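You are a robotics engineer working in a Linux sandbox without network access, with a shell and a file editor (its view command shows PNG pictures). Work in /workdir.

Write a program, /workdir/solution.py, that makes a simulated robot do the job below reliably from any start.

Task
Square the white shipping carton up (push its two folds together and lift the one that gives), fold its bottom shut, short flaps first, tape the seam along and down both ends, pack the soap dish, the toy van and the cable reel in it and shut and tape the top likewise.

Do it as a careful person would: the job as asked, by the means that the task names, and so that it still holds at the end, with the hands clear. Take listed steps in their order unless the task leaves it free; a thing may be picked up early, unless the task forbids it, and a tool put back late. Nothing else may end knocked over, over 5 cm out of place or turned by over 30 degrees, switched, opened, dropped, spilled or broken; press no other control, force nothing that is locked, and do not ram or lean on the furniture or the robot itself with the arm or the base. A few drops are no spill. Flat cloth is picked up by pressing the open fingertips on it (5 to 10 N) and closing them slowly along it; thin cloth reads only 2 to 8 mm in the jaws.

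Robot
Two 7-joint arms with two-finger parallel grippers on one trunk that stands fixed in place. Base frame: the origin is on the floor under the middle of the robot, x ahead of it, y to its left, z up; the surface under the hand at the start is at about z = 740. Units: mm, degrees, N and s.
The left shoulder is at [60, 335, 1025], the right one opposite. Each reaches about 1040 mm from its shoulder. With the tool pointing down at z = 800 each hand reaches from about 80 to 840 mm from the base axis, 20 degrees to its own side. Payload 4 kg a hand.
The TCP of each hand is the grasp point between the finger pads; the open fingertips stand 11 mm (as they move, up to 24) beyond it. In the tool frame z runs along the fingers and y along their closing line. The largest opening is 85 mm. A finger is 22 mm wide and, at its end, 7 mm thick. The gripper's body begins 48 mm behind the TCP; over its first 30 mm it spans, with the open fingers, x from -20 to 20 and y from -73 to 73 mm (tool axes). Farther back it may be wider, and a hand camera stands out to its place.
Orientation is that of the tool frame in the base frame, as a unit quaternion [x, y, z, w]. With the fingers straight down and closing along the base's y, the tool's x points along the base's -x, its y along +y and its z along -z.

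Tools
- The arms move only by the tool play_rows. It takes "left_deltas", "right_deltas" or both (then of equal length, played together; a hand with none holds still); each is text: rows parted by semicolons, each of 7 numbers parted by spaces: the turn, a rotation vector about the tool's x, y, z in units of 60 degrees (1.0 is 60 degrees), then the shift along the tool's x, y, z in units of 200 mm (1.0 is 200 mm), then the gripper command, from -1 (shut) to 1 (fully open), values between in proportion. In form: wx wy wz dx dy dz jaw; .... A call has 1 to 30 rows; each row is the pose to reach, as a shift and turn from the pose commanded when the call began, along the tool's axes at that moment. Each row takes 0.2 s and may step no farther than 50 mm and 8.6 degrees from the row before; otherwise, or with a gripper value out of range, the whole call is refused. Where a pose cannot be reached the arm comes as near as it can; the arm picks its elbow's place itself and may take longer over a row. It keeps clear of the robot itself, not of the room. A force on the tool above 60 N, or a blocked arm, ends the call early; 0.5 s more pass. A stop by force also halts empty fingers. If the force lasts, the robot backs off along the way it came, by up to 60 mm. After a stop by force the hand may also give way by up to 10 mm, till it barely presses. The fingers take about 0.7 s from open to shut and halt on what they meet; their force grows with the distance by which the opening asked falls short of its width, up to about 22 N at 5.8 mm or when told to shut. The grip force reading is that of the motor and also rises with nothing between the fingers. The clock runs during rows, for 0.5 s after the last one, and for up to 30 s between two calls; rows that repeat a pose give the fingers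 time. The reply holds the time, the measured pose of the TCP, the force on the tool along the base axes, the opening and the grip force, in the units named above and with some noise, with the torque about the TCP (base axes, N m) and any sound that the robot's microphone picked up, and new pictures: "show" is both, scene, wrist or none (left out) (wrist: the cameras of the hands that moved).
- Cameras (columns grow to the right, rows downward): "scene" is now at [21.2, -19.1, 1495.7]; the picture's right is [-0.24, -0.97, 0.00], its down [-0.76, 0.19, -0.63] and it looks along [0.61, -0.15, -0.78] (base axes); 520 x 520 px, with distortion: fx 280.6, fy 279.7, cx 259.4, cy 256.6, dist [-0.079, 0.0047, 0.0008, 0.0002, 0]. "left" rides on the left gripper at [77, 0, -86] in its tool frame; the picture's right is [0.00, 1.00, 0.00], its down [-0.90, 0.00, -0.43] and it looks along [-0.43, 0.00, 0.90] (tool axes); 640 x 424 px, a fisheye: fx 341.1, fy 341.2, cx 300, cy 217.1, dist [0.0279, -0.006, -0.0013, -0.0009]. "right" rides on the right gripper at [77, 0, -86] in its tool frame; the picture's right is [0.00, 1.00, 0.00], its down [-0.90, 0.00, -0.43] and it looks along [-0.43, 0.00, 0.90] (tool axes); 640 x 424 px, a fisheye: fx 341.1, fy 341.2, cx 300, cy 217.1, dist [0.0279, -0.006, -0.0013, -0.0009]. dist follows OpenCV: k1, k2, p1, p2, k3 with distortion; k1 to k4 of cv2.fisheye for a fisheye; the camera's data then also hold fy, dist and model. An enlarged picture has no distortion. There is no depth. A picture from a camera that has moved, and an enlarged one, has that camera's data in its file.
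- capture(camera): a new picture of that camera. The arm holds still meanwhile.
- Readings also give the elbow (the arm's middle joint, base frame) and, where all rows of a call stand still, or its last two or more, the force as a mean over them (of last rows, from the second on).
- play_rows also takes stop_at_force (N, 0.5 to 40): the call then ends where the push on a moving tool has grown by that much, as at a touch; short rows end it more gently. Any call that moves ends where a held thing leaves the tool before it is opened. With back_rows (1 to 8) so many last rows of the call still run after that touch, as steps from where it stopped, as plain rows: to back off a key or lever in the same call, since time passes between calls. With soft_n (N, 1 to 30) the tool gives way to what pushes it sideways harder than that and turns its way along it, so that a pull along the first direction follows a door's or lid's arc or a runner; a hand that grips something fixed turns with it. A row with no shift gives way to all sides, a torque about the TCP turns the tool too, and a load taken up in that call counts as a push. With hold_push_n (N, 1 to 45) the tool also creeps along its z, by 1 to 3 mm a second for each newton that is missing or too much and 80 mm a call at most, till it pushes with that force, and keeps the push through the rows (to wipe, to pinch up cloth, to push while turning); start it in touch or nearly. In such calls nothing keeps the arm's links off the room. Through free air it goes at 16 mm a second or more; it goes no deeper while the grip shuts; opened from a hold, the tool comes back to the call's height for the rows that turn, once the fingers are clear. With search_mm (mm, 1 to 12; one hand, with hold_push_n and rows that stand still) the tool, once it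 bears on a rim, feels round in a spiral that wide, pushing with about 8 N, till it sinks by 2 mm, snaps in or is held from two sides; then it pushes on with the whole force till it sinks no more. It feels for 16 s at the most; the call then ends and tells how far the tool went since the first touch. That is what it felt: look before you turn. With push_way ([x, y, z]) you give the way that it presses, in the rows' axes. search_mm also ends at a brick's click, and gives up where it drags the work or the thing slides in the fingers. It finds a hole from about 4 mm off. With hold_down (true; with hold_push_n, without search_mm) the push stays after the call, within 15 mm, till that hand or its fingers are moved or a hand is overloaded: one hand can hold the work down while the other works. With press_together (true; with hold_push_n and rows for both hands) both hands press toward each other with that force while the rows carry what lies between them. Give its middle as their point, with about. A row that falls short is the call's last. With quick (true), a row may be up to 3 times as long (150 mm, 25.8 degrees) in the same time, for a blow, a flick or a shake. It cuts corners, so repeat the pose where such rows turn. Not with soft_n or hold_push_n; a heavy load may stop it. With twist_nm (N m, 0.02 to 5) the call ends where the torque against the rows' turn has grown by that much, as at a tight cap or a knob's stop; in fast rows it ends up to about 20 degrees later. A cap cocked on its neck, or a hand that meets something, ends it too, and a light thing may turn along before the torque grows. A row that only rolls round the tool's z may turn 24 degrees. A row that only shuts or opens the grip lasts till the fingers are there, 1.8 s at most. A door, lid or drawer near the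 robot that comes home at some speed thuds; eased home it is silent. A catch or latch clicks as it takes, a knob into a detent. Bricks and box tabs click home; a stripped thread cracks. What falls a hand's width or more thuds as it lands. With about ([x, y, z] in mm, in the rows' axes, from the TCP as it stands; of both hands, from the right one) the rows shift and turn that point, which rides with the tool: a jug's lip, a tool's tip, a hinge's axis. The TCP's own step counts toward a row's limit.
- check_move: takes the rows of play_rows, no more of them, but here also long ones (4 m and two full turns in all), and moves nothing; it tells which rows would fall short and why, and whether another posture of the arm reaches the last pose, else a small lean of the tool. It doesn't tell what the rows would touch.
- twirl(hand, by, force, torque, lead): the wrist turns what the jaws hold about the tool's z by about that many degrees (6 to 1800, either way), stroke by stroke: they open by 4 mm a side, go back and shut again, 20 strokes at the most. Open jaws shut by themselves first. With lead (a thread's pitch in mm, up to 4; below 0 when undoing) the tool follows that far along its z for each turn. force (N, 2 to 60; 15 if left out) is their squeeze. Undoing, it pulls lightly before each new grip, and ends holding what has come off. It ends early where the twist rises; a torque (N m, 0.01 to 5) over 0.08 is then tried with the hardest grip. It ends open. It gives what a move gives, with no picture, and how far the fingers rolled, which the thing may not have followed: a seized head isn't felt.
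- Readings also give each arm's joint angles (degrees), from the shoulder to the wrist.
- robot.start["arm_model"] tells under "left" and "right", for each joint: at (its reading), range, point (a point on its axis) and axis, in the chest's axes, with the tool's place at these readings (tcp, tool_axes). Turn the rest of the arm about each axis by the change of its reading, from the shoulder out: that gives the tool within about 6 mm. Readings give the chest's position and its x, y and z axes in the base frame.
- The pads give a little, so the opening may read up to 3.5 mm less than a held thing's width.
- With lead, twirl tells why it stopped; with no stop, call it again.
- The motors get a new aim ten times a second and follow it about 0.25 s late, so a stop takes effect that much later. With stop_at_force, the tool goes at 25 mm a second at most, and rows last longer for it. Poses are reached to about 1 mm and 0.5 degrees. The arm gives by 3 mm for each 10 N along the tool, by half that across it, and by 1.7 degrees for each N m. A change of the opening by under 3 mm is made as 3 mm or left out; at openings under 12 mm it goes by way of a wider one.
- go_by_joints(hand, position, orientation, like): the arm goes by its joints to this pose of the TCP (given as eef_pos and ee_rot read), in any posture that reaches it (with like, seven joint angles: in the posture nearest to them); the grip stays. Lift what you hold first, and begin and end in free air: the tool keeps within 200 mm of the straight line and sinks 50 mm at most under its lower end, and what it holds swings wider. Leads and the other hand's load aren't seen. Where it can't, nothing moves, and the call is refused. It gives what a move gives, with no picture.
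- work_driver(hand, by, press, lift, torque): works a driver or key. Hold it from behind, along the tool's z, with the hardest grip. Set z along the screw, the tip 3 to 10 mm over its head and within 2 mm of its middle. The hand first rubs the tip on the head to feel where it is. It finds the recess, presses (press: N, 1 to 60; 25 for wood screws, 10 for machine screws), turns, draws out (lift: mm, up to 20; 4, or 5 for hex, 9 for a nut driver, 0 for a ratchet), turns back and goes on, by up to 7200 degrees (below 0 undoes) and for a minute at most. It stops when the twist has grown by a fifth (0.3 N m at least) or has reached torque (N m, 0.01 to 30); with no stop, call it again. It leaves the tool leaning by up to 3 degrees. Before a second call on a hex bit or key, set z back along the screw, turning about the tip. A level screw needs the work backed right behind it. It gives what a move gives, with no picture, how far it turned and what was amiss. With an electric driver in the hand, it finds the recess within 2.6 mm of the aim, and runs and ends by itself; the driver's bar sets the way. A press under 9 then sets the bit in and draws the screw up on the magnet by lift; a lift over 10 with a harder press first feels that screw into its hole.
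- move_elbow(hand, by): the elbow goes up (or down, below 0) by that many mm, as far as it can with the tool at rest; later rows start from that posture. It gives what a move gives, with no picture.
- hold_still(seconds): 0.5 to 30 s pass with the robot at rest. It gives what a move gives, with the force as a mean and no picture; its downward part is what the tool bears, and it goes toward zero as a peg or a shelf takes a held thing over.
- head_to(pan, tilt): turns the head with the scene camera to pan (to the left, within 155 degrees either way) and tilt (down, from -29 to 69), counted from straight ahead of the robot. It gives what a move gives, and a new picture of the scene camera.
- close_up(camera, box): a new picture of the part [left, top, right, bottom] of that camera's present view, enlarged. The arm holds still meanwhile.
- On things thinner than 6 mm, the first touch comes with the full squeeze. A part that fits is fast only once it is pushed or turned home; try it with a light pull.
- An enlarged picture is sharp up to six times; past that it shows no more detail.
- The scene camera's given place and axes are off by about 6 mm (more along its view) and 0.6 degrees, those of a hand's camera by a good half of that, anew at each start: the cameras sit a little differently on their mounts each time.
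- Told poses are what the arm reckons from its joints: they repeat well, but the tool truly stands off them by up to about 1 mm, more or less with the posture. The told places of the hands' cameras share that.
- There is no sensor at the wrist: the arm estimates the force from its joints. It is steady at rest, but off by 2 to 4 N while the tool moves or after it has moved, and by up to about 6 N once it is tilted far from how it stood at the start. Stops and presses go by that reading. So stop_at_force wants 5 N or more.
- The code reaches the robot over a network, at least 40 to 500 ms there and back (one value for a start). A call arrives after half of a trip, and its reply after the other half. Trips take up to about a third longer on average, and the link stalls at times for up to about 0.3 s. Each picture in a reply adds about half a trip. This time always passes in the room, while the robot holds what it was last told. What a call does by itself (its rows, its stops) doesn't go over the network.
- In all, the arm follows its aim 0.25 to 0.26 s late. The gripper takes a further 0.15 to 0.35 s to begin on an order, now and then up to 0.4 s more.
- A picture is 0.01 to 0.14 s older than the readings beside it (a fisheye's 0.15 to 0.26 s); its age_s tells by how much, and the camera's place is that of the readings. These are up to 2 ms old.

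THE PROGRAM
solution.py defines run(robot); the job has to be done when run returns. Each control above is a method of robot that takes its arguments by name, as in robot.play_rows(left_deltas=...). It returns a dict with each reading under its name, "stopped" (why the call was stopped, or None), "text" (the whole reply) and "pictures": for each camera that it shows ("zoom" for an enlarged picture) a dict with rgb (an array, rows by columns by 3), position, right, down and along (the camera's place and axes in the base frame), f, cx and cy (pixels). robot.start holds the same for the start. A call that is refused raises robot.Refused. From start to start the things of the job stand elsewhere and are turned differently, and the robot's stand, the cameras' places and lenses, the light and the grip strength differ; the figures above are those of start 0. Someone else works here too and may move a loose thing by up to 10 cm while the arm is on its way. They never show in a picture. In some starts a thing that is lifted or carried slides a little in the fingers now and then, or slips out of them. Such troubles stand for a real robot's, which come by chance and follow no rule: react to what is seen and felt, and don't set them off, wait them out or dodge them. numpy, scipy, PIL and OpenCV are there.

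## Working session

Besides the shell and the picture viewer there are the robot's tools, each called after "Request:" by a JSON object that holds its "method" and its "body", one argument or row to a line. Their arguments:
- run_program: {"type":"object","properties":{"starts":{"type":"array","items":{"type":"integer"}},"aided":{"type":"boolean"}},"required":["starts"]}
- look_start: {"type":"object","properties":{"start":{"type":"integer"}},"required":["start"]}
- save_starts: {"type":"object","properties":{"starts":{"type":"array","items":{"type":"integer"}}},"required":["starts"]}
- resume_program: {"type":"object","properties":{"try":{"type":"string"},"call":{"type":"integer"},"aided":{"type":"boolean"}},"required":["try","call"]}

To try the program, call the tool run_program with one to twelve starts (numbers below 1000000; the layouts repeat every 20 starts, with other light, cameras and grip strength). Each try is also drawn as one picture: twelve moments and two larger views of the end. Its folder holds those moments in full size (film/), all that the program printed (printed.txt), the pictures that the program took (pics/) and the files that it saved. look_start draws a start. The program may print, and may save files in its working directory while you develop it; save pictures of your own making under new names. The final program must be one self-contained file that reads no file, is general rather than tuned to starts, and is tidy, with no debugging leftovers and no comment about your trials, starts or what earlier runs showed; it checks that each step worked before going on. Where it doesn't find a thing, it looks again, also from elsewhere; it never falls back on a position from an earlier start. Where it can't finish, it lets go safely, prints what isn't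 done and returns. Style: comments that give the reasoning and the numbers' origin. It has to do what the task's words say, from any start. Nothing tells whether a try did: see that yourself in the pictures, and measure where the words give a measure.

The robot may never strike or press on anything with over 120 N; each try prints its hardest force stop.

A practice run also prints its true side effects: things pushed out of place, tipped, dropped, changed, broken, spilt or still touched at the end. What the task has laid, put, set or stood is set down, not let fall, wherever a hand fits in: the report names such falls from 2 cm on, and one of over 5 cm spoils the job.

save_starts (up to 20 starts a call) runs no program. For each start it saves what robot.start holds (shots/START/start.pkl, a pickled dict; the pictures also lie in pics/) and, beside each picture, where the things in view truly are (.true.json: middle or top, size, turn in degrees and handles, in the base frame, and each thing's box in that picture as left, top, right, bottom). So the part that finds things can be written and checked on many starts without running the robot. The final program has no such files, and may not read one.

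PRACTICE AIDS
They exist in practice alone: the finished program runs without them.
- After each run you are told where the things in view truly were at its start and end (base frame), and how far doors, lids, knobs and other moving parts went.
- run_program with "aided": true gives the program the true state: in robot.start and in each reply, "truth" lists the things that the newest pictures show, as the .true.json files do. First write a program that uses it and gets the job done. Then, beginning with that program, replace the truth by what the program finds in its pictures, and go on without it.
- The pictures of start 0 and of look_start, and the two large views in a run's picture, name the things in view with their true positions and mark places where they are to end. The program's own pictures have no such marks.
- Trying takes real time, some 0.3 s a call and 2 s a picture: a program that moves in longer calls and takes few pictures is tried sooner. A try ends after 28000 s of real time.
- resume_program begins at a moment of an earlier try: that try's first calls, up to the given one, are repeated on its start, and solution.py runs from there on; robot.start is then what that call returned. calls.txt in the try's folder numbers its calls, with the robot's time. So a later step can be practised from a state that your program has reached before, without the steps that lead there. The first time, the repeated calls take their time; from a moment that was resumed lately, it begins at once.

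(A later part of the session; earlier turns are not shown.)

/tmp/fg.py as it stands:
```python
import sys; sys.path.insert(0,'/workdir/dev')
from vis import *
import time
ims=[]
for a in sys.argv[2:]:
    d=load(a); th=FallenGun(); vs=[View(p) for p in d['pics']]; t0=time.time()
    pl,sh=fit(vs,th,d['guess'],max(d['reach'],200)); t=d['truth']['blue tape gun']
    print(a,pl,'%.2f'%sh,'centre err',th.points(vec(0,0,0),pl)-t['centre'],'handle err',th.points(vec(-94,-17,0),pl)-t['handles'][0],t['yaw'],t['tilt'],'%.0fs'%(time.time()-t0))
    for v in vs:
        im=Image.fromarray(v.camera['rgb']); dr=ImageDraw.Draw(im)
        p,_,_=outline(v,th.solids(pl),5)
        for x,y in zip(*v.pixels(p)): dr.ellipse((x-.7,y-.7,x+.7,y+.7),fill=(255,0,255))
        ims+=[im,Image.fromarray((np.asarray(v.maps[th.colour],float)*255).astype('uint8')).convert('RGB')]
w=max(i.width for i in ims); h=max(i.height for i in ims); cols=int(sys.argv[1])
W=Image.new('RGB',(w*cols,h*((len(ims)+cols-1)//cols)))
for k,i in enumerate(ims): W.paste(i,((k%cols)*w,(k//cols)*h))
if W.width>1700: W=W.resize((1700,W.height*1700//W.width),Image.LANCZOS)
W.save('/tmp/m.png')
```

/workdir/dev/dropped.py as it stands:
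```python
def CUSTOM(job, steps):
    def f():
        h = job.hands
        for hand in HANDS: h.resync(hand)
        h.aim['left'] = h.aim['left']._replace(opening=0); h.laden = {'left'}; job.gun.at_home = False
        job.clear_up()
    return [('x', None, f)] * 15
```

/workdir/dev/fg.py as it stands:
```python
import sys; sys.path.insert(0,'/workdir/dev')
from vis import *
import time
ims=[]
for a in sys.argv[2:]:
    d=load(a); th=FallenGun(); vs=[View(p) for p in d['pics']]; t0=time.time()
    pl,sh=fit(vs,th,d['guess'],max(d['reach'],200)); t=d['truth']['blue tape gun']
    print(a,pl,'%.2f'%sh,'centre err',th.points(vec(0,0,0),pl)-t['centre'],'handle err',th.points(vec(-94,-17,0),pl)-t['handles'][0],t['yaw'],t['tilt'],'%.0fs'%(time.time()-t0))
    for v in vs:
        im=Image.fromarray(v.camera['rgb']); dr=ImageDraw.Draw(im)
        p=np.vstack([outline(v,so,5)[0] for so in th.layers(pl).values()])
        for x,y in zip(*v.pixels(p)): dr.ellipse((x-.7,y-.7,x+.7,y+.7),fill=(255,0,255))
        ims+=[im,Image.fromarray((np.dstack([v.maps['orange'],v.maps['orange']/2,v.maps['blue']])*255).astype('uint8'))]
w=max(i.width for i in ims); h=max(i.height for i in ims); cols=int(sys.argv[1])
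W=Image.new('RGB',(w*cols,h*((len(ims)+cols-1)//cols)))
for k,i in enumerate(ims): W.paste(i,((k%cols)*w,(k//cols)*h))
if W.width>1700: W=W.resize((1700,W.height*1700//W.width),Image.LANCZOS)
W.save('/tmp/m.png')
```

```bash
cd /workdir; cut -c1-220 runs/046_start19/log.txt | grep -v "JOINTS" | head -90
```

```text
CAL {'left': array([ 0.4, -2.2, -1.9]), 'right': array([-0.9,  1.8, -5.9]), 'scene': array([0., 0., 0.])}
== 5 x
1 t231 grip | L p[392 353 1170] e[0.2 -0.1 -0.2] F[-0.1 1.1 -1.1] M[-0.1 -0.0 0.0] w0 q[-28 4 -26 80 2 96 160]
3 t234 retreat | L p[392 353 1210] e[-0.0 0.0 -0.3] F[0.8 0.1 -1.5] M[-0.1 0.1 0.2] w0 q[-27 5 -26 72 2 104 160] | R p[391 -390 1191] e[0.5 -0.4 0.1] F[2.1 -0.2 -0.2] M[0.1 0.3 0.0] w0 q[-33 7 -27 74 4 102 0]
4 t236 travel | R p[388 -391 1151] e[-0.6 -0.5 0.2] F[1.1 -0.2 0.1] M[-0.1 -0.0 0.2] w0 q[-33 6 -26 82 3 95 1]
5 t241 travel | L p[389 390 1150] e[-0.0 -0.5 0.1] F[0.6 0.5 -0.7] M[-0.1 0.2 0.1] w0 q[-20 5 -12 82 2 95 2]
6 t242 travel | L p[389 390 1150] e[-0.0 -0.4 0.1] F[0.7 0.5 -0.6] M[-0.1 0.2 0.1] w0 q[-20 5 -12 82 2 95 2] | R p[389 -391 1151] e[-0.4 -0.4 0.4] F[0.9 -0.6 0.3] M[-0.0 -0.1 0.1] w0 q[-33 6 -26 82 3 95 1]
  GUN {'centre': [251.0, 261.0, 767.0], 'yaw': 131.0, 'tilt': 175, 'handles': [[299.0, 179.0, 761.0]]}
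  LOC 1 tape gun 1 guess [430 300 0] seen [234.3 283.2 130.8 0.0 180.0] 0.58
10 t265 travel | L p[360 284 1120] e[-0.4 0.3 -0.2] F[-1.0 2.5 -1.4] M[-0.2 -0.1 0.2] w85 q[-12 -1 -20 94 -0 87 -8]
  GUN {'centre': [251.0, 260.0, 767.0], 'yaw': 130.0, 'tilt': 176, 'handles': [[298.0, 178.0, 761.0]]}
  LOC 2 tape gun 1 guess [234 283 131 0 180] seen [242.2 296.7 128.9 0.0 180.0] 0.82
13 t273 travel | L p[300 184 840] e[0.7 -0.1 0.6] F[0.8 0.9 -1.6] M[-0.1 0.1 0.1] w55 q[9 21 -28 132 19 30 -1]
14 t277 take_handle | L p[299 185 769] e[0.3 0.6 -0.1] F[0.3 1.3 0.4] M[-0.1 0.0 0.1] w55 q[21 32 -13 137 30 14 -11]
15 t279 grip | L p[299 185 769] e[0.2 0.7 0.3] F[-0.3 1.1 0.3] M[-0.1 0.0 0.2] w22 q[21 32 -13 137 30 14 -11]
17 t294 lead | L p[394 385 771] e[0.9 -0.2 2.1] F[-0.4 -2.4 2.9] M[0.5 -0.1 0.1] w22 q[-33 38 -33 126 47 28 52]
18 t297 grip | L p[393 384 772] e[-0.1 -0.5 2.5] F[-0.3 0.5 -0.9] M[-0.0 -0.1 0.0] w55 q[-33 38 -33 126 47 28 53]
20 t300 retreat | L p[393 385 809] e[0.0 -0.1 0.3] F[0.3 1.4 -1.9] M[-0.2 0.1 0.1] w55 q[-39 34 -40 125 40 34 59] | R p[391 -391 1190] e[0.1 -0.2 0.1] F[0.4 0.1 -1.2] M[0.1 0.1 0.0] w0 q[-32 6 -26 74 4 102 0]
21 t305 travel | L p[389 391 1151] e[-0.2 -0.1 0.6] F[1.0 1.2 -1.6] M[-0.1 0.2 0.0] w55 q[-49 7 -45 82 6 95 -2] | R p[389 -391 1150] e[0.2 0.0 -0.0] F[1.0 -0.5 1.6] M[0.2 0.0 0.2] w0 q[-33 6 -26 82 3 95 1]
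  GUN {'centre': [410.0, 471.0, 767.0], 'yaw': 90.0, 'tilt': 176, 'handles': [[393.0, 378.0, 761.0]]}
  LOC 3 tape gun 1 guess [430 300 0] seen [422.4 496.1 89.2 0.0 180.0] 0.68
25 t325 travel | L p[463 496 1120] e[0.3 -0.5 -0.2] F[0.8 0.7 -0.8] M[-0.1 0.1 0.1] w85 q[-51 22 -44 72 15 92 9]
  GUN {'centre': [410.0, 471.0, 767.0], 'yaw': 90.0, 'tilt': 176, 'handles': [[393.0, 378.0, 761.0]]}
  LOC 4 tape gun 1 guess [422 496 89 0 180] seen [426.3 510.6 88.8 0.0 180.0] 0.54
28 t334 travel | L p[396 348 838] e[-0.2 -0.8 -0.3] F[0.4 1.1 -0.5] M[-0.1 0.1 0.1] w55 q[-40 34 -52 123 41 42 52]
29 t337 take_handle | L p[396 348 768] e[0.0 -0.2 -0.2] F[0.8 0.1 -0.7] M[0.0 0.1 0.1] w55 q[-31 41 -39 126 54 31 41]
30 t339 grip | L p[396 348 768] e[-0.3 -0.1 -0.2] F[-0.1 0.8 -0.5] M[-0.0 0.1 0.2] w22 q[-31 41 -39 126 54 31 41]
   TEXT 33 stopped in row 18 (left hand): the force on the tool changed by as much as was asked; the commanded pose now lies on the row's line, as far along as the tool got
33 t372 lead | L p[394 594 791] e[0.0 0.0 0.0] F[1.9 1.4 -0.6] M[0.2 0.3 0.1] w22 q[-70 48 -49 108 49 47 85]
34 t374 grip | L p[394 593 791] e[-0.7 -0.7 0.4] F[0.9 0.2 -1.6] M[0.0 0.2 0.0] w55 q[-70 48 -49 109 49 47 85]
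36 t377 retreat | L p[393 591 830] e[-1.0 -3.1 -1.0] F[-0.4 1.6 -1.6] M[-0.2 -0.1 0.1] w55 q[-72 44 -52 107 45 52 87] | R p[391 -390 1190] e[-0.0 -0.1 -0.1] F[1.0 -0.6 0.6] M[-0.1 0.1 -0.0] w0 q[-32 6 -26 74 4 102 0]
37 t381 travel | L p[391 385 1148] e[1.9 -5.8 -2.8] F[-0.3 0.7 -2.2] M[-0.1 0.0 0.1] w55 q[-51 8 -50 82 8 95 -5] | R p[389 -391 1151] e[-0.2 -0.4 0.3] F[0.2 -2.1 0.5] M[0.2 -0.1 0.1] w0 q[-32 6 -25 82 3 95 1]
39 t384 travel | L p[389 391 1150] e[-0.0 0.1 -0.6] F[-0.7 -0.9 -2.8] M[0.3 -0.1 0.1] w55 q[-52 8 -50 82 7 95 -3]
  GUN {'centre': [410.0, 475.0, 769.0], 'yaw': -90.0, 'tilt': 0, 'handles': [[393.0, 568.0, 769.0]]}
  LOC 5 tape gun 1 guess [430 300 0] seen [421.0 424.7 269.4 0.0 0.0] 0.94
43 t402 travel | L p[461 425 1119] e[0.2 0.1 -0.9] F[1.7 0.8 -1.5] M[-0.1 0.2 0.1] w85 q[-48 20 -52 76 16 91 -1]
  GUN {'centre': [410.0, 475.0, 769.0], 'yaw': -90.0, 'tilt': 0, 'handles': [[393.0, 568.0, 769.0]]}
  LOC 6 tape gun 1 guess [421 425 269 0 0] seen [424.7 438.5 270.5 0.0 0.0] 0.65
46 t410 travel | L p[396 560 838] e[-1.4 -1.0 -0.9] F[0.7 0.6 -1.9] M[-0.1 0.2 0.2] w55 q[-72 46 -60 109 48 55 79]
47 t414 take_handle | L p[396 561 768] e[-1.7 -0.5 -1.0] F[0.5 0.3 -0.7] M[0.1 0.2 0.0] w55 q[-68 51 -51 112 57 46 72]
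48 t416 grip | L p[395 561 768] e[-1.8 -0.5 -0.6] F[1.3 0.8 -1.0] M[0.2 0.4 -0.0] w22 q[-68 51 -51 112 57 46 72]
50 t429 lead | L p[350 339 768] e[-0.7 -1.3 -0.6] F[0.2 1.7 -5.0] M[-0.4 0.5 0.1] w22 q[-16 33 -19 135 38 17 -51]
51 t430 grip | L p[349 339 769] e[-1.0 -1.1 -0.2] F[0.0 2.1 -1.4] M[-0.2 0.1 0.1] w55 q[-15 33 -17 135 36 16 -48]
53 t433 retreat | L p[349 340 809] e[-1.2 -0.7 0.1] F[0.2 1.3 -1.6] M[-0.2 0.0 -0.1] w55 q[-23 27 -27 133 28 25 -41] | R p[391 -391 1191] e[0.1 -0.1 0.3] F[1.2 -0.7 0.3] M[0.1 0.3 -0.0] w0 q[-31 6 -25 74 4 102 1]
54 t436 travel | L p[389 391 1150] e[-0.3 -0.0 -0.2] F[0.0 -0.1 -1.1] M[0.1 0.0 0.1] w55 q[-41 6 -36 82 4 95 -1] | R p[389 -391 1150] e[0.1 -0.1 -0.2] F[0.0 0.8 -0.6] M[-0.1 0.1 0.2] w0 q[-31 6 -24 82 3 95 1]
  GUN {'centre': [429.0, 376.0, 769.0], 'yaw': 13.0, 'tilt': 0, 'handles': [[342.0, 338.0, 769.0]]}
  LOC 7 tape gun 1 guess [430 300 0] seen [465.2 380.7 13.0 0.0 0.0] 0.87
58 t454 travel | L p[505 381 1119] e[-0.2 -0.1 -0.6] F[0.5 0.7 -1.0] M[-0.1 0.0 0.1] w85 q[-31 23 -40 70 14 92 -6]
  GUN {'centre': [429.0, 376.0, 769.0], 'yaw': 13.0, 'tilt': 0, 'handles': [[342.0, 338.0, 769.0]]}
  LOC 8 tape gun 1 guess [465 381 13 0 0] seen [467.6 395.7 13.2 0.0 0.0] 0.55
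-- done 5 call 61 t455 bbf=51 fbf=52 lbf=89 lw=88 err[-9 11 5]
END t455
```

```bash
cd /workdir; python3 dev/fg.py 4 046_start19:2 046_start19:4 046_start19:6 046_start19:8
```

```text
046_start19:2 [242.2 296.7 128.9   0.  180. ] 0.82 centre err [ 7.6  1.2 -0.3] handle err [ 6.4 -0.5 -0.1] 130.0 176 5s
046_start19:4 [426.3 510.6  88.8   0.  180. ] 0.54 centre err [ 6.   1.9 -0.3] handle err [ 4.1  1.4 -0.1] 90.0 176 5s
046_start19:6 [424.7 438.5 270.5   0.    0. ] 0.65 centre err [4.9 1.4 0. ] handle err [4.1 2.3 0. ] -90.0 0 5s
046_start19:8 [467.6 395.7  13.2   0.    0. ] 0.55 centre err [3.8 1.8 0. ] handle err [3.1 1.7 0. ] 13.0 0 5s
```

View /tmp/m.png

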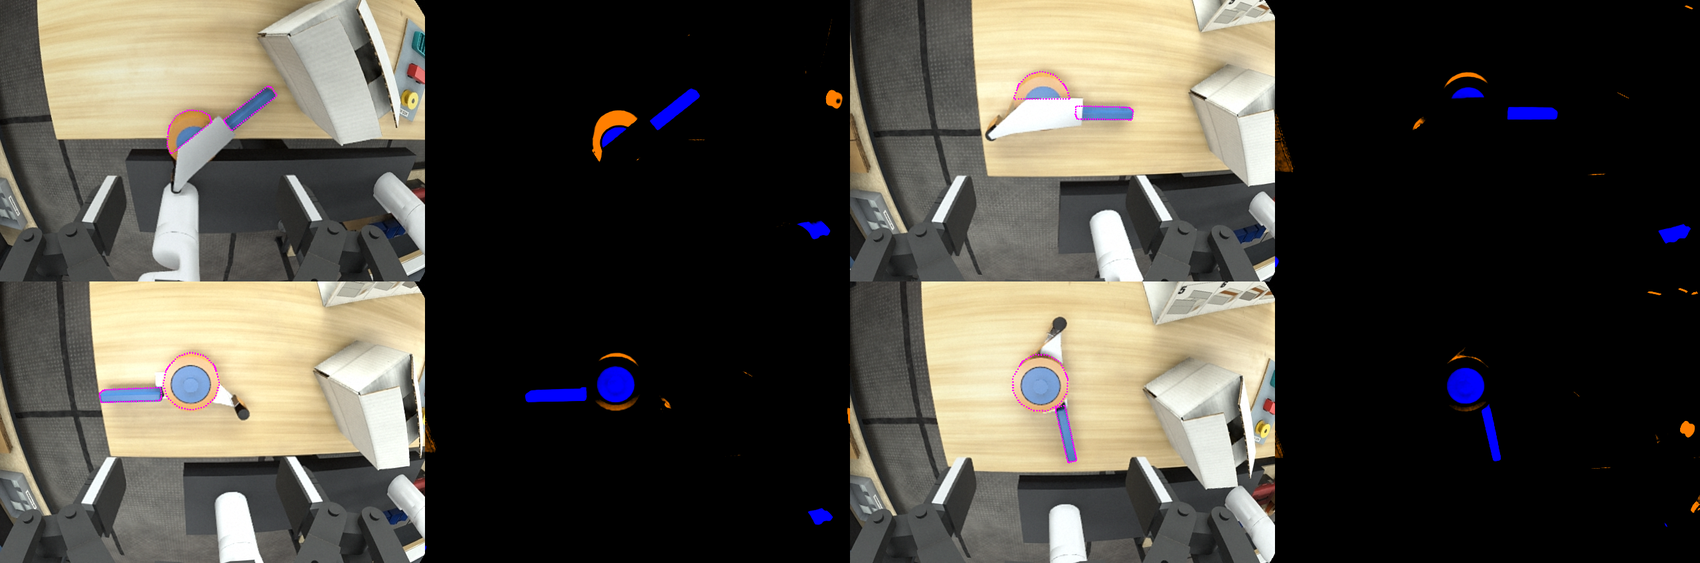

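```bash
cd /workdir; ls; wc -l src/*.py; cat src/a_geom.py src/b_things.py
```

```text
__pycache__
dev
pics
runs
shots
solution.py
src
start0
   74 src/a_geom.py
  167 src/b_things.py
  157 src/c_vision.py
  251 src/d_motion.py
   60 src/e_scene.py
  301 src/f_carton.py
  346 src/g_tape.py
  164 src/h_pack.py
   96 src/i_job.py
 1616 total
"""Square up a flat carton, shut and tape its bottom, pack it, shut and tape its top.

Units are mm, degrees, N and s, in the base frame. A thing's place on the table is
(x, y, heading). The carton is headed along its seams, toward the left hand's end.
"""
import re
from collections import namedtuple
from contextlib import suppress
from functools import partial
from itertools import product

import cv2
import numpy as np
from scipy.spatial.transform import Rotation

X, Y, Z = np.eye(3)
HANDS = ("left", "right")
TABLE = 740.0       # nominal height; where a millimetre counts it is felt for


class Trouble(Exception):
    """A step did not work."""


class OutOfReach(Trouble):
    """An arm fell short of a pose."""


# ---------------------------------------------------------------- geometry

def vec(*parts):
    return np.array(parts, float)


def unit(v):
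    return v / np.linalg.norm(v, axis=-1, keepdims=True)


def cos_sin(degrees):
    return np.cos(np.radians(degrees)), np.sin(np.radians(degrees))


def wrap(degrees, period=360):
    return (degrees + period / 2) % period - period / 2


def heading(degrees):
    return vec(*cos_sin(degrees), 0)


def heading_of(v):
    return np.degrees(np.arctan2(v[1], v[0]))


def turn_by(rotation_vector):
    return Rotation.from_rotvec(np.radians(rotation_vector)).as_matrix()


def turn_of(matrix):
    return np.degrees(Rotation.from_matrix(matrix).as_rotvec())


def tool_axes(z, x):
    """Tool frame with the fingers along z and the camera's side toward x."""
    z = unit(z)
    x = unit(x - z * (x @ z))
    return np.column_stack([x, np.cross(z, x), z])


def table_frame(place):
    """Origin on the table, the heading, and the direction to its left."""
    return vec(place[0], place[1], TABLE), heading(place[2]), heading(place[2] + 90)


# ---------------------------------------------------------------- the things

def block(xs, ys, zs):
    return np.array([(x, y, z) for x in xs for y in ys for z in zs], float)


def drum(x, y, radius, zs):
    return np.array([vec(x, y, z) + radius * heading(a) for a in range(0, 360, 30) for z in zs])


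class Thing:
    """A coloured shape: convex solids in a frame that stands on the table."""

    spacing = 14        # between the outline's probes
    enough = 0.45       # share of the outline that has to lie on an edge

    def __init__(self, name, colour, shape, turns=range(-24, 25, 6)):
        self.name, self.colour, self.shape = name, colour, shape
        self.turns = turns

    def variants(self, guess):
        """The places at a guessed spot that a search begins with."""
        return [vec(*guess[:2], guess[2] + turn, *guess[3:]) for turn in self.turns]

    def solids(self, place):
        origin, along, across = table_frame(place)
        return [origin + solid @ [along, across, Z] for solid in self.shape]

    def layers(self, place):
        """The solids by their colour."""
        return {self.colour: self.solids(place)}


class Fingers(Thing):
    """A hand's open fingers: the pads and their backs. Their place is a shift in tool axes,
    counted from where their dark outline shows to a camera that sits as told."""

    spacing = 4

    def __init__(self, hand):
        parts = (((-9, 12), (42.5, 49.5), (-27, 9.2)), ((-5.5, 8.5), (49.5, 55), (-27, 0.7)))
        super().__init__("fingers", "dark",
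                         [block(*part) * (1, side, 1) for part in parts for side in (-1, 1)])
        self.hand = hand

    def solids(self, place):
        return [self.hand.position + (solid + place) @ self.hand.axes.T for solid in self.shape]


# The carton measures 200 x 140 x 100, in 4 mm card, with 70 mm flaps. From its centre:
END, SIDE = 102.0, 72.0                 # the middle of an end wall and of a long wall
CARD = 1.5                              # from there to the card's face
SHORT_HINGE, LONG_HINGE = 47.5, 51.5    # the creases of the short and of the long flaps
FLAP = 70.0
SHUT, OPEN = LONG_HINGE + 2, LONG_HINGE + FLAP      # a shut end, the rim of an open one
# From close by, much of its outline shows against the white leaflet, so less of it must do.


class Tube(Thing):
    """The carton before it is square: it lies on a long wall, with its flaps out.

    Its place is that of this wall, headed along it toward the left fold. The place's
    fourth number is the angle in that fold: 2 when flat, 90 when square.
    """

    spacing, enough = 25, 0.3
    centre = SIDE + CARD

    def __init__(self):
        super().__init__("carton", "white", None)

    def variants(self, guess):
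        return [vec(*guess[:2], guess[2] + turn, angle)
                for turn in self.turns for angle in (2, 25, 45, 65, 80, 90)]

    def solids(self, place):
        c, s = cos_sin(place[3])
        rise = vec(-2 * SIDE * c, 0, 2 * SIDE * s)
        wall = block((-100, END), (-OPEN, OPEN), (1, 4))
        self.shape = [np.vstack([wall, wall + rise])]
        return super().solids(place)


class Lying(Thing):
    """The square carton on a long wall. Its bottom end, open or shut, faces the robot."""

    spacing, enough = 25, 0.3
    centre = SIDE + CARD    # above the table

    def __init__(self, bottom):
        super().__init__("carton", "white", [
            block((-END - CARD, END + CARD), (-OPEN, bottom), (0, 2 * self.centre))])


class Box(Thing):
    """The standing carton: the height of its centre, and how far the short and the
    long flaps of its upper end are folded in (0 is upright, 90 shut)."""

    spacing, enough = 20, 0.3

    def __init__(self, centre, short, long):
        self.centre, self.short, self.long = centre, short, long
        shape = [block((-END - CARD, END + CARD), (-SIDE - CARD, SIDE + CARD),
                       (0, centre + LONG_HINGE))]
        for out, span, half, hinge, angle in ((X, Y * SIDE, END, SHORT_HINGE, short),
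                                              (Y, X * END, SIDE, LONG_HINGE, long)):
            c, s = cos_sin(angle)
            shape += [np.array([side * out * (half - r * s) + Z * (centre + hinge + r * c) + corner
                                for r in (0, FLAP) for corner in (-span, span)])
                      for side in (-1, 1) if angle < 90]
        super().__init__("carton", "white", shape)


# The gun lies on its side. Its frame is at the middle of its bounding box, 29 mm up,
# with x from the handle to the roller. Its handle and the roll's hub are blue.
GUN_HALF = 29
GUN = Thing("tape gun", "blue", [block((-153, -26), (-27, -7), (17, 41)),
                                 drum(38, 9.5, 37, (52, 54))], range(0, 360, 8))
GUN.enough = 0.65       # lying the wrong way up, it still has half of that outline
ROLL, ROLL_RADIUS = vec(38, 9.5, 0), 53


class FallenGun(Thing):
    """The gun as it may lie after a fall: its blue handle and its orange roll of tape.

    Its place is that of the roll's middle, and goes on with how far the nose points up and
    how far the gun is turned about its length. At 0 the hub is up, at 180 the side plate.
    At 90 either way it stands on the roll's rim, and only then can it rock.
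    """

    def __init__(self):
        super().__init__(GUN.name, None, None)

    def variants(self, guess):
        return [vec(*guess[:2], turn, *attitude) for turn in range(0, 360, 4)
                for attitude in ((0, 0), (0, 180), (0, 90), (20, -90), (35, -90))]

    @staticmethod
    def turned(place):
        return 90 * round(place[4] / 90)

    def points(self, points, place):
        origin, along, across = table_frame(place)
        turned = self.turned(place)
        height, pitch = (ROLL_RADIUS, place[3]) if turned % 180 else (GUN_HALF, 3.5 * turned / 180)
        axes = np.column_stack([along, across, Z]) @ turn_by(-pitch * Y) @ turn_by(turned * X)
        return origin + Z * height + (points - ROLL) @ axes.T

    def layers(self, place):
        handle = block((-153, -26), (-27, -7), (-12, 12))
        roll = drum(*ROLL[:2], ROLL_RADIUS, (-24, 24))
        if self.turned(place) == 180:   # the plate hides the handle's root and half of the roll
            handle[:, 0] = np.minimum(handle[:, 0], -34)
            roll[:, 1] = np.maximum(roll[:, 1], 17)
        return {"blue": [self.points(handle, place)], "orange": [self.points(roll, place)]}


# The goods lie on a board, and are headed along their length.
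BOARD = 9
DISH = Thing("soap dish", "teal", [block((-44, 44), (-26, 26), (BOARD + 2, BOARD + 22))],
             range(0, 180, 15))
VAN = Thing("toy van", "red", [np.vstack([block((-38, 38), (-16, 16), (BOARD + 6, BOARD + 22)),
                                          block((-30, 30), (-16, 16), (BOARD + 36,))])],
            range(0, 180, 15))
REEL = Thing("cable reel", "yellow", [drum(0, 0, 24.5, (BOARD, BOARD + 30))], (0,))
```

```bash
cd /workdir; cat src/c_vision.py src/d_motion.py
```

```text
# ---------------------------------------------------------------- vision
# Every thing is found the same way: the outline that its shape would have in a picture
# is slid over a map of the thing's colour, coarsely at first, then edge by edge.

def ramp(value, low, high):
    return np.clip((value - low) / (high - low), 0, 1)


class View:
    """A picture, its camera, and maps of how well each pixel matches each colour."""

    def __init__(self, picture, error=(0, 0, 0)):
        self.camera = picture
        self.axes = np.array([picture[k] for k in ("right", "down", "along")], float)
        self.eye = picture["position"] - error @ self.axes
        rgb = cv2.GaussianBlur(np.asarray(picture["rgb"], np.float32), (0, 0), 0.7)
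        red, green, blue = np.log(rgb + 8).transpose(2, 0, 1)
        # Log ratios don't change with shading. The wooden table, the warmest of the
        # large surfaces, serves as the reference for each camera's cast and gain.
        rg, gb, light = red - green, green - blue, rgb.max(axis=2)
        warmth = gb + rg / 2
        wood = light > 0.55 * np.percentile(light, 90)
        likely = wood & (gb > 0.1) & (gb < 0.65) & (rg > -0.05) & (rg < 0.35)
        wood = likely if likely.sum() > 500 else wood
        wood = wood & (abs(warmth - np.percentile(warmth[wood], 75)) < 0.08)
        rg, gb = rg - np.median(rg[wood]), gb - np.median(gb[wood])
        warmth, light = gb + rg / 2, light / np.median(light[wood])
        # Each colour's limits lie about midway between it and its nearest neighbour.
        self.maps = {
            "wood": (abs(warmth) < 0.17) & (light > 0.4),
            "white": ramp(-warmth, 0.08, 0.23) * ramp(light, 0.4, 0.55) * ramp(rg, -0.45, -0.3),
            "blue": ramp(-rg - gb, 0.55, 0.85) * ramp(-gb, 0.36, 0.46),
            "teal": ramp(-rg, 0.35, 0.65) * ramp(abs(gb + 0.27), 0.24, 0.15),
            "red": ramp(rg, 0.4, 0.75) * ramp(gb, 0.2, 0.05),
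            "yellow": (ramp(gb - rg, 0.08, 0.22) * ramp(gb, 0, 0.08)
                       * ramp(abs(rg + 0.075), 0.275, 0.175)),
            "orange": ramp(gb, 0.1, 0.25),
            "brown": ramp(warmth, 0.03, 0.17),
            "dark": ramp(light, 0.7, 0.45),
        }

    def pixels(self, points):
        """Where points show in the picture, by OpenCV's two lens models."""
        camera, k = self.camera, self.camera["dist"]
        x, y, z = np.moveaxis((points - self.eye) @ self.axes.T, -1, 0)
        if camera.get("model") == "fisheye":
            radius = np.hypot(x, y) + 1e-9
            t = np.arctan2(radius, z)
            t2 = t * t
            scale = t * (1 + t2 * (k[0] + t2 * (k[1] + t2 * (k[2] + t2 * k[3])))) / radius
            a, b = x * scale, y * scale
        else:
            a, b = x / np.maximum(z, 1), y / np.maximum(z, 1)
            r2 = np.minimum(a * a + b * b, 3)
            gain = 1 + r2 * (k[0] + r2 * (k[1] + r2 * k[4]))
            a, b = (a * gain + 2 * k[2] * a * b + k[3] * (r2 + 2 * a * a),
                    b * gain + k[2] * (r2 + 2 * b * b) + 2 * k[3] * a * b)
        return camera["cx"] + camera["f"] * a, camera["cy"] + camera["fy"] * b

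    def sample(self, colour, points):
        """The colour's map at a 2-D array of points; NaN outside the picture."""
        columns, rows = self.pixels(points)
        return cv2.remap(self.maps[colour].astype(np.float32), columns.astype(np.float32),
                         rows.astype(np.float32), cv2.INTER_LINEAR, borderValue=np.nan)


def outline(view, solids, spacing):
    """Points on the outline of some convex solids, as the view sees them.

    Returns the points, their outward directions, and the weights that make the points
    out of the solids' corners (so that they can follow a change of the shape).
    """
    corners = np.vstack(solids)
    sight = tool_axes(corners.mean(axis=0) - view.eye, view.axes[0])

    def flatten(points):
        seen = (points - view.eye) @ sight
        return (1000 * seen[:, :2] / np.maximum(seen[:, 2:], 1)).astype(np.float32)

    flat, first, hulls, weights, edges = flatten(corners), 0, [], [], []
    for solid in solids:
        ring = first + cv2.convexHull(flat[first:first + len(solid)], returnPoints=False)[:, 0]
        first += len(solid)
        hulls.append(flat[ring])
        for i, j in zip(ring, np.roll(ring, -1)):
            count = max(1, round(np.linalg.norm(corners[j] - corners[i]) / spacing))
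            for t in (np.arange(count) + 0.5) / count:
                weights.append(np.zeros(len(corners)))
                weights[-1][[i, j]] = 1 - t, t
                edges.append(corners[j] - corners[i])
    weights = np.array(weights)
    points = weights @ corners
    outward = unit(np.cross(edges, points - view.eye))
    free = np.array([all(cv2.pointPolygonTest(hull, tuple(map(float, p)), False) < 0
                         for hull in hulls) for p in flatten(points + 5 * outward)])
    return points[free], outward[free], weights[free]


def search(views, thing, guess, reach):
    """The place within reach of a guess at which the outline best parts the thing's
    colour from its surroundings. Probes 7 mm to either side bridge the 10 mm grid."""
    steps = np.arange(-reach, reach + 1, 10.0)
    shifts = np.array([(x, y, 0) for x in steps for y in steps])
    best, found = -1, guess
    for place in thing.variants(guess):
        score = np.zeros(len(shifts))
        for view, (colour, solids) in product(views, thing.layers(place).items()):
            points, outward, _ = outline(view, solids, thing.spacing)
            inner, outer = (view.sample(colour, shifts[:, None] + points + side * outward)
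                            for side in (-7, 7))
            score += np.nan_to_num(inner - outer).mean(axis=1)
        if score.max() > best:
            best, found = score.max(), place
            found[:2] += shifts[score.argmax(), :2]
    return found


def refine(views, thing, place):
    """Least-squares fit of the outline to the edges next to it.

    Returns the place, and the share of the outline in view that lies on an edge.
    """
    place = np.array(place, float)
    for window in (14, 10, 7, 7):
        offsets = np.arange(-window - 2, window + 3.0)
        nudged = [thing.layers(place + nudge) for nudge in np.eye(len(place))]
        slopes, errors, in_view = [], [], 0
        for view, (colour, solids) in product(views, thing.layers(place).items()):
            moves = [np.vstack(layers[colour]) - np.vstack(solids) for layers in nudged]
            points, outward, weights = outline(view, solids, thing.spacing / 2)
            profile = view.sample(colour, points[:, None] + offsets[:, None] * outward[:, None])
            seen = ~np.isnan(profile).any(axis=1)
            fall = np.nan_to_num(profile[:, :-4] - profile[:, 4:])
            peak = np.maximum(fall - 0.8 * fall.max(axis=1, keepdims=True), 0) + 1e-9
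            edge = seen & (fall.max(axis=1) > 0.35)
            errors.append((peak @ offsets[2:-2] / peak.sum(axis=1))[edge])
            slopes.append(np.stack([(weights @ m * outward).sum(axis=1) for m in moves], 1)[edge])
            in_view += seen.sum()
        slopes, errors = np.vstack(slopes), np.concatenate(errors)
        change = np.zeros(len(place))
        for _ in range(5):      # stray edges lose their weight; what no edge shows stays put
            trusted = slopes.T / (1 + ((errors - slopes @ change) / 4) ** 2)
            change = np.linalg.solve(trusted @ slopes + 0.3 * np.eye(len(place)), trusted @ errors)
        place += change
    return place, (abs(errors - slopes @ change) < 5).sum() / max(in_view, 20)


def fit(views, thing, guess, reach):
    return refine(views, thing, search(views, thing, guess, reach))


def locate(views, thing, guess, reach):
    """The thing's place within reach of a guess, or None if the views don't show it."""
    place, share = fit(views, thing, guess, reach)
    return place if share > thing.enough else None


# ---------------------------------------------------------------- motion

Pose = namedtuple("Pose", "position axes opening")      # of a hand's TCP

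SHOULDER = {"left": vec(60, 335, 1025), "right": vec(60, -335, 1025)}
HIGH = TABLE + 310      # here the fingers clear the open carton (243) and the leaflet (265)
PAD = 11                # half a finger's width
ROW_TIME, ROW_TURN, ROWS = 0.2, 8.3, 30     # the limits of play_rows, less a margin
WRIST, REACH = 310, 690     # from the wrist to the TCP, and to the shoulder (735 when straight)
# The hand high up at its own side, the elbow up and outward. Both arms' joints read alike.
USUAL_JOINTS = (-38, 6, -32, 82, 4, 95, 0)


def fingertip(opening):
    """How far the fingertips stand beyond the TCP. They swing on links of 57 mm."""
    return np.sqrt(57 ** 2 - max(opening / 2 - 6.3, 0) ** 2) - 33


def tips_at(point, axes, opening=0, edge=0):
    """The pose with the fingertips at a point: their middle, or with edge = +1 or -1
    their edge on the camera's side or on the other."""
    return Pose(point - axes @ vec(edge * PAD, 0, fingertip(opening)), axes, opening)


def leaning(toward, tilt, camera):
    """Tool axes: fingers down, the wrist leaning one way, the camera on a given side."""
    c, s = cos_sin(tilt)
    return tool_axes(-Z * c - toward * s, camera)


def moved(pose, by):
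    return pose._replace(position=pose.position + by)


def all_moved(poses, by):
    return {hand: moved(pose, by) for hand, pose in poses.items()}


def apart(pose, other):
    """In mm and in degrees."""
    return (np.linalg.norm(other.position - pose.position),
            np.linalg.norm(turn_of(pose.axes.T @ other.axes)))


def lifted(hand, pose, height):
    """The pose raised to a height, and drawn in as far as the arm's reach calls for."""
    pose = moved(pose, Z * max(0, height - pose.position[2]))
    x, y, z = pose.position - WRIST * pose.axes[:, 2] - SHOULDER[hand]
    excess = np.hypot(x, y) - np.sqrt(max(REACH ** 2 - z ** 2, 0))
    return moved(pose, -max(0, excess) * unit(vec(x, y, 0)))


def camera_side(hand, point, wanted):
    """The heading next to the wanted one that a hand's camera can take at a point.
    The last joint meets its stops where the camera faces the arm's own shoulder."""
    off = wrap(wanted - heading_of(SHOULDER[hand] - point))
    return wanted + np.copysign(max(0, 35 - abs(off)), off)


def between(start, end, speed, roll=0):
    """A function from 0..1 to the poses on the way, and the rows that the way needs.
    Of the two ways to roll the hand about its fingers it takes the one nearer to roll."""
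    _, _, z, w = Rotation.from_matrix(start.axes.T @ end.axes).as_quat()
    roll += wrap(np.degrees(2 * np.arctan2(z, w)) - roll)
    swing = turn_of(start.axes.T @ end.axes @ turn_by(-roll * Z))
    shift = end.position - start.position
    rows = max(np.linalg.norm(shift) / (speed * ROW_TIME),
               np.hypot(np.linalg.norm(swing), roll) / ROW_TURN)

    def pose_at(t):
        axes = start.axes @ turn_by(t * swing) @ turn_by(t * roll * Z)
        return Pose(start.position + t * shift, axes, end.opening)

    return pose_at, max(1, int(np.ceil(rows - 1e-3)))


class Hands:
    """Moves the hands from pose to pose, and keeps the robot's latest readings."""

    def __init__(self, robot):
        self.robot, self.readings = robot, dict(robot.start)
        self.aim = {hand: self.pose(hand) for hand in HANDS}    # as last commanded
        self.laden = set()      # the hands that hold something in their jaws
        self.heard = ""         # all sounds so far
        self.camera_error = {hand: self.calibrate(hand) for hand in HANDS}
        self.camera_error["scene"] = vec(0, 0, 0)

    def calibrate(self, hand):
        """A hand's camera may sit 10 mm off its told place. The open fingers in its first
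        picture show by how much, along that picture's axes."""
        view, fingers = View(self.robot.start["pictures"][hand]), Fingers(self.pose(hand))
        shift, share = refine([view], fingers, refine([view], fingers, vec(0, 0, 0))[0])
        return view.axes @ fingers.hand.axes @ shift * (share > fingers.enough)

    def call(self, control, **arguments):
        try:
            reply = getattr(self.robot, control)(**arguments)
        except self.robot.Refused as refusal:
            raise Trouble(f"{control} was refused: {refusal}") from refusal
        self.readings.update(reply)
        self.heard += "".join(re.findall(r"heard:(.*)", reply["text"]))
        return reply

    def read(self, hand, name):
        return np.array(self.readings[f"{hand}_{name}"], float)

    def pose(self, hand):
        axes = Rotation.from_quat(self.read(hand, "ee_rot")).as_matrix()
        return Pose(self.read(hand, "eef_pos"), axes, float(self.read(hand, "grip_width")))

    def held_back(self, hand):
        """How far the hand stands off its aim. The arm is a spring of about 1.6 N/mm."""
        return self.read(hand, "eef_pos") - self.aim[hand].position

    def resync(self, hand):
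        self.aim[hand] = self.pose(hand)._replace(opening=self.aim[hand].opening)

    def wait(self, seconds):
        self.call("hold_still", seconds=seconds)

    def look(self, *cameras):
        self.wait(0.5)      # a picture is up to 0.26 s older than its camera's place
        return [View(self.call("capture", camera=name)["pictures"][name], self.camera_error[name])
                for name in cameras]

    def rows_through(self, stations):
        used = [hand for hand in HANDS if any(hand in s for s in stations if isinstance(s, dict))]
        rows, speed = [{hand: self.aim[hand] for hand in used}], 200
        for station in stations:
            if isinstance(station, dict):
                ways = {hand: between(pose, station.get(hand, pose), speed)
                        for hand, pose in rows[-1].items()}
                count = max(needed for _, needed in ways.values())
                rows += [{hand: pose_at((k + 1) / count) for hand, (pose_at, _) in ways.items()}
                         for k in range(count)]
            else:
                speed = station
        return rows[1:]

    def deltas(self, hand, rows):
        start = self.aim[hand]
        return ";".join(" ".join(f"{value:.5f}" for value in (
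            *turn_of(start.axes.T @ row[hand].axes) / 60,
            *(row[hand].position - start.position) @ start.axes / 200,
            np.clip(row[hand].opening / 42.5 - 1, -1, 1))) for row in rows)

    def go(self, *stations, **options):
        """Moves through stations, each a dict of poses by hand. A number among them sets
        the speed in mm/s from there on. Returns whether stop_at_force ended the move."""
        rows = self.rows_through(stations)
        while rows:
            batch = rows[:ROWS]
            deltas = {f"{hand}_deltas": self.deltas(hand, batch) for hand in batch[0]}
            reply = self.call("play_rows", **deltas, **options)
            self.aim.update(batch[-1])
            stop = reply["stopped"] or "".join(re.findall(r".*out of reach.*", reply["text"]))
            if not stop:
                rows = rows[ROWS:]
                continue
            for hand in HANDS:      # a stop makes the measured poses the commanded ones
                self.resync(hand)
            if "as much as was asked" in stop:
                return True
            if "left the tool" not in stop:
                raise (OutOfReach if "out of reach" in stop else Trouble)(stop)
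            if any(f"{hand} hand" in stop for hand in self.laden):
                raise Trouble(stop)
            # Half-open fingers that stop pressing on card are taken for a lost grip.
            rows = self.rows_through(rows[int(re.search(r"row (\d+)", stop)[1]) - 1:])
        return False

    def grip(self, hand, opening):
        """Opens or shuts a hand, and returns the opening that it came to."""
        self.go({hand: self.aim[hand]._replace(opening=opening)})
        self.wait(0.5)
        return self.pose(hand).opening

    def pose_from(self, hand, joints):
        """The pose that goes with some joint angles, by the robot's own model of the arm."""
        arm = self.robot.start["arm_model"][hand]
        position, axes = np.array(arm["tcp"]), np.transpose(arm["tool_axes"])
        for k in reversed(range(len(joints))):
            turn = turn_by(np.multiply(arm["axis"][k], joints[k] - arm["at"][k]))
            position, axes = arm["point"][k] + turn @ (position - arm["point"][k]), turn @ axes
        chest = np.transpose(self.readings["chest axes"])
        return Pose(self.readings["chest position"] + chest @ position, chest @ axes,
                    self.aim[hand].opening)

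    def unwind(self, hand, height=HIGH + 100):
        """Leads an arm that the rows have wound up back to its usual posture, high above
        the table. go_by_joints may find no long way, least of all past a straight wrist.
        So it gets steps of 12 degrees, and after a refusal the next one."""
        with suppress(OutOfReach):
            self.go(240, {hand: lifted(hand, self.aim[hand], height)})
        start = self.read(hand, "joint angles")
        count = int(abs(start - USUAL_JOINTS).max() / 12) + 1
        for joints in np.linspace(start, USUAL_JOINTS, count + 1)[1:]:
            pose = self.pose_from(hand, joints)
            with suppress(Trouble):
                self.call("go_by_joints", hand=hand, position=pose.position.tolist(),
                          orientation=Rotation.from_matrix(pose.axes).as_quat().tolist(),
                          like=joints.tolist())
                self.aim[hand] = pose

    def roll_needed(self, hand, goal):
        """The roll to a pose that doesn't take the camera past the last joint's stops."""
        def rolled(pose, elbow):
            x, y, _ = (elbow - pose.position) @ pose.axes
            return -heading_of((x, y)) % 360

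        usual_elbow = SHOULDER[hand] * vec(2.5, 1.15, 1.3)      # above it, a little out
        return rolled(goal, usual_elbow) - rolled(self.aim[hand], self.read(hand, "elbow"))

    def way_over(self, goals, height):
        """Stations up to a height, across, and down to the goals."""
        up = {hand: lifted(hand, self.aim[hand], height) for hand in goals}
        ways = {hand: between(up[hand], lifted(hand, goal, height), 235,
                              self.roll_needed(hand, goal)) for hand, goal in goals.items()}
        count = max(needed for _, needed in ways.values())
        return [up, *({hand: pose_at((k + 1) / count) for hand, (pose_at, _) in ways.items()}
                      for k in range(count)), goals]

    def travel(self, goals, height=HIGH):
        """Takes the hands to their goals; by way of a safe height, unless these are near."""
        near = all(max(apart(self.aim[hand], goal)) < 30 for hand, goal in goals.items())
        try:
            self.go(240, *([goals] if near else self.way_over(goals, height)))
        except OutOfReach:      # a joint has met its stop
            for hand in goals:
                self.unwind(hand, max(height, HIGH) + 60)
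            self.go(240, *self.way_over(goals, height))
        # After a stop the robot's own aim isn't quite known. In free air it shows.
        for hand in goals:
            mm, degrees = apart(self.pose(hand), self.aim[hand])
            if mm > 2.5 or degrees > 1.5:
                self.wait(0.5)
                self.resync(hand)
                self.go({hand: goals[hand]})

    def park(self, *hands):
        """Out of the head camera's way and of each other's, and in the usual posture."""
        self.travel({hand: self.pose_from(hand, USUAL_JOINTS) for hand in hands})
        for hand in hands:
            if abs(self.read(hand, "joint angles") - USUAL_JOINTS).max() > 30:
                self.unwind(hand)

    def retreat(self):
        """Draws each hand back along its fingers, which frees it from any contact."""
        with suppress(OutOfReach):
            self.go(60, {hand: moved(pose, -40 * pose.axes[:, 2])
                         for hand, pose in self.aim.items()})
```

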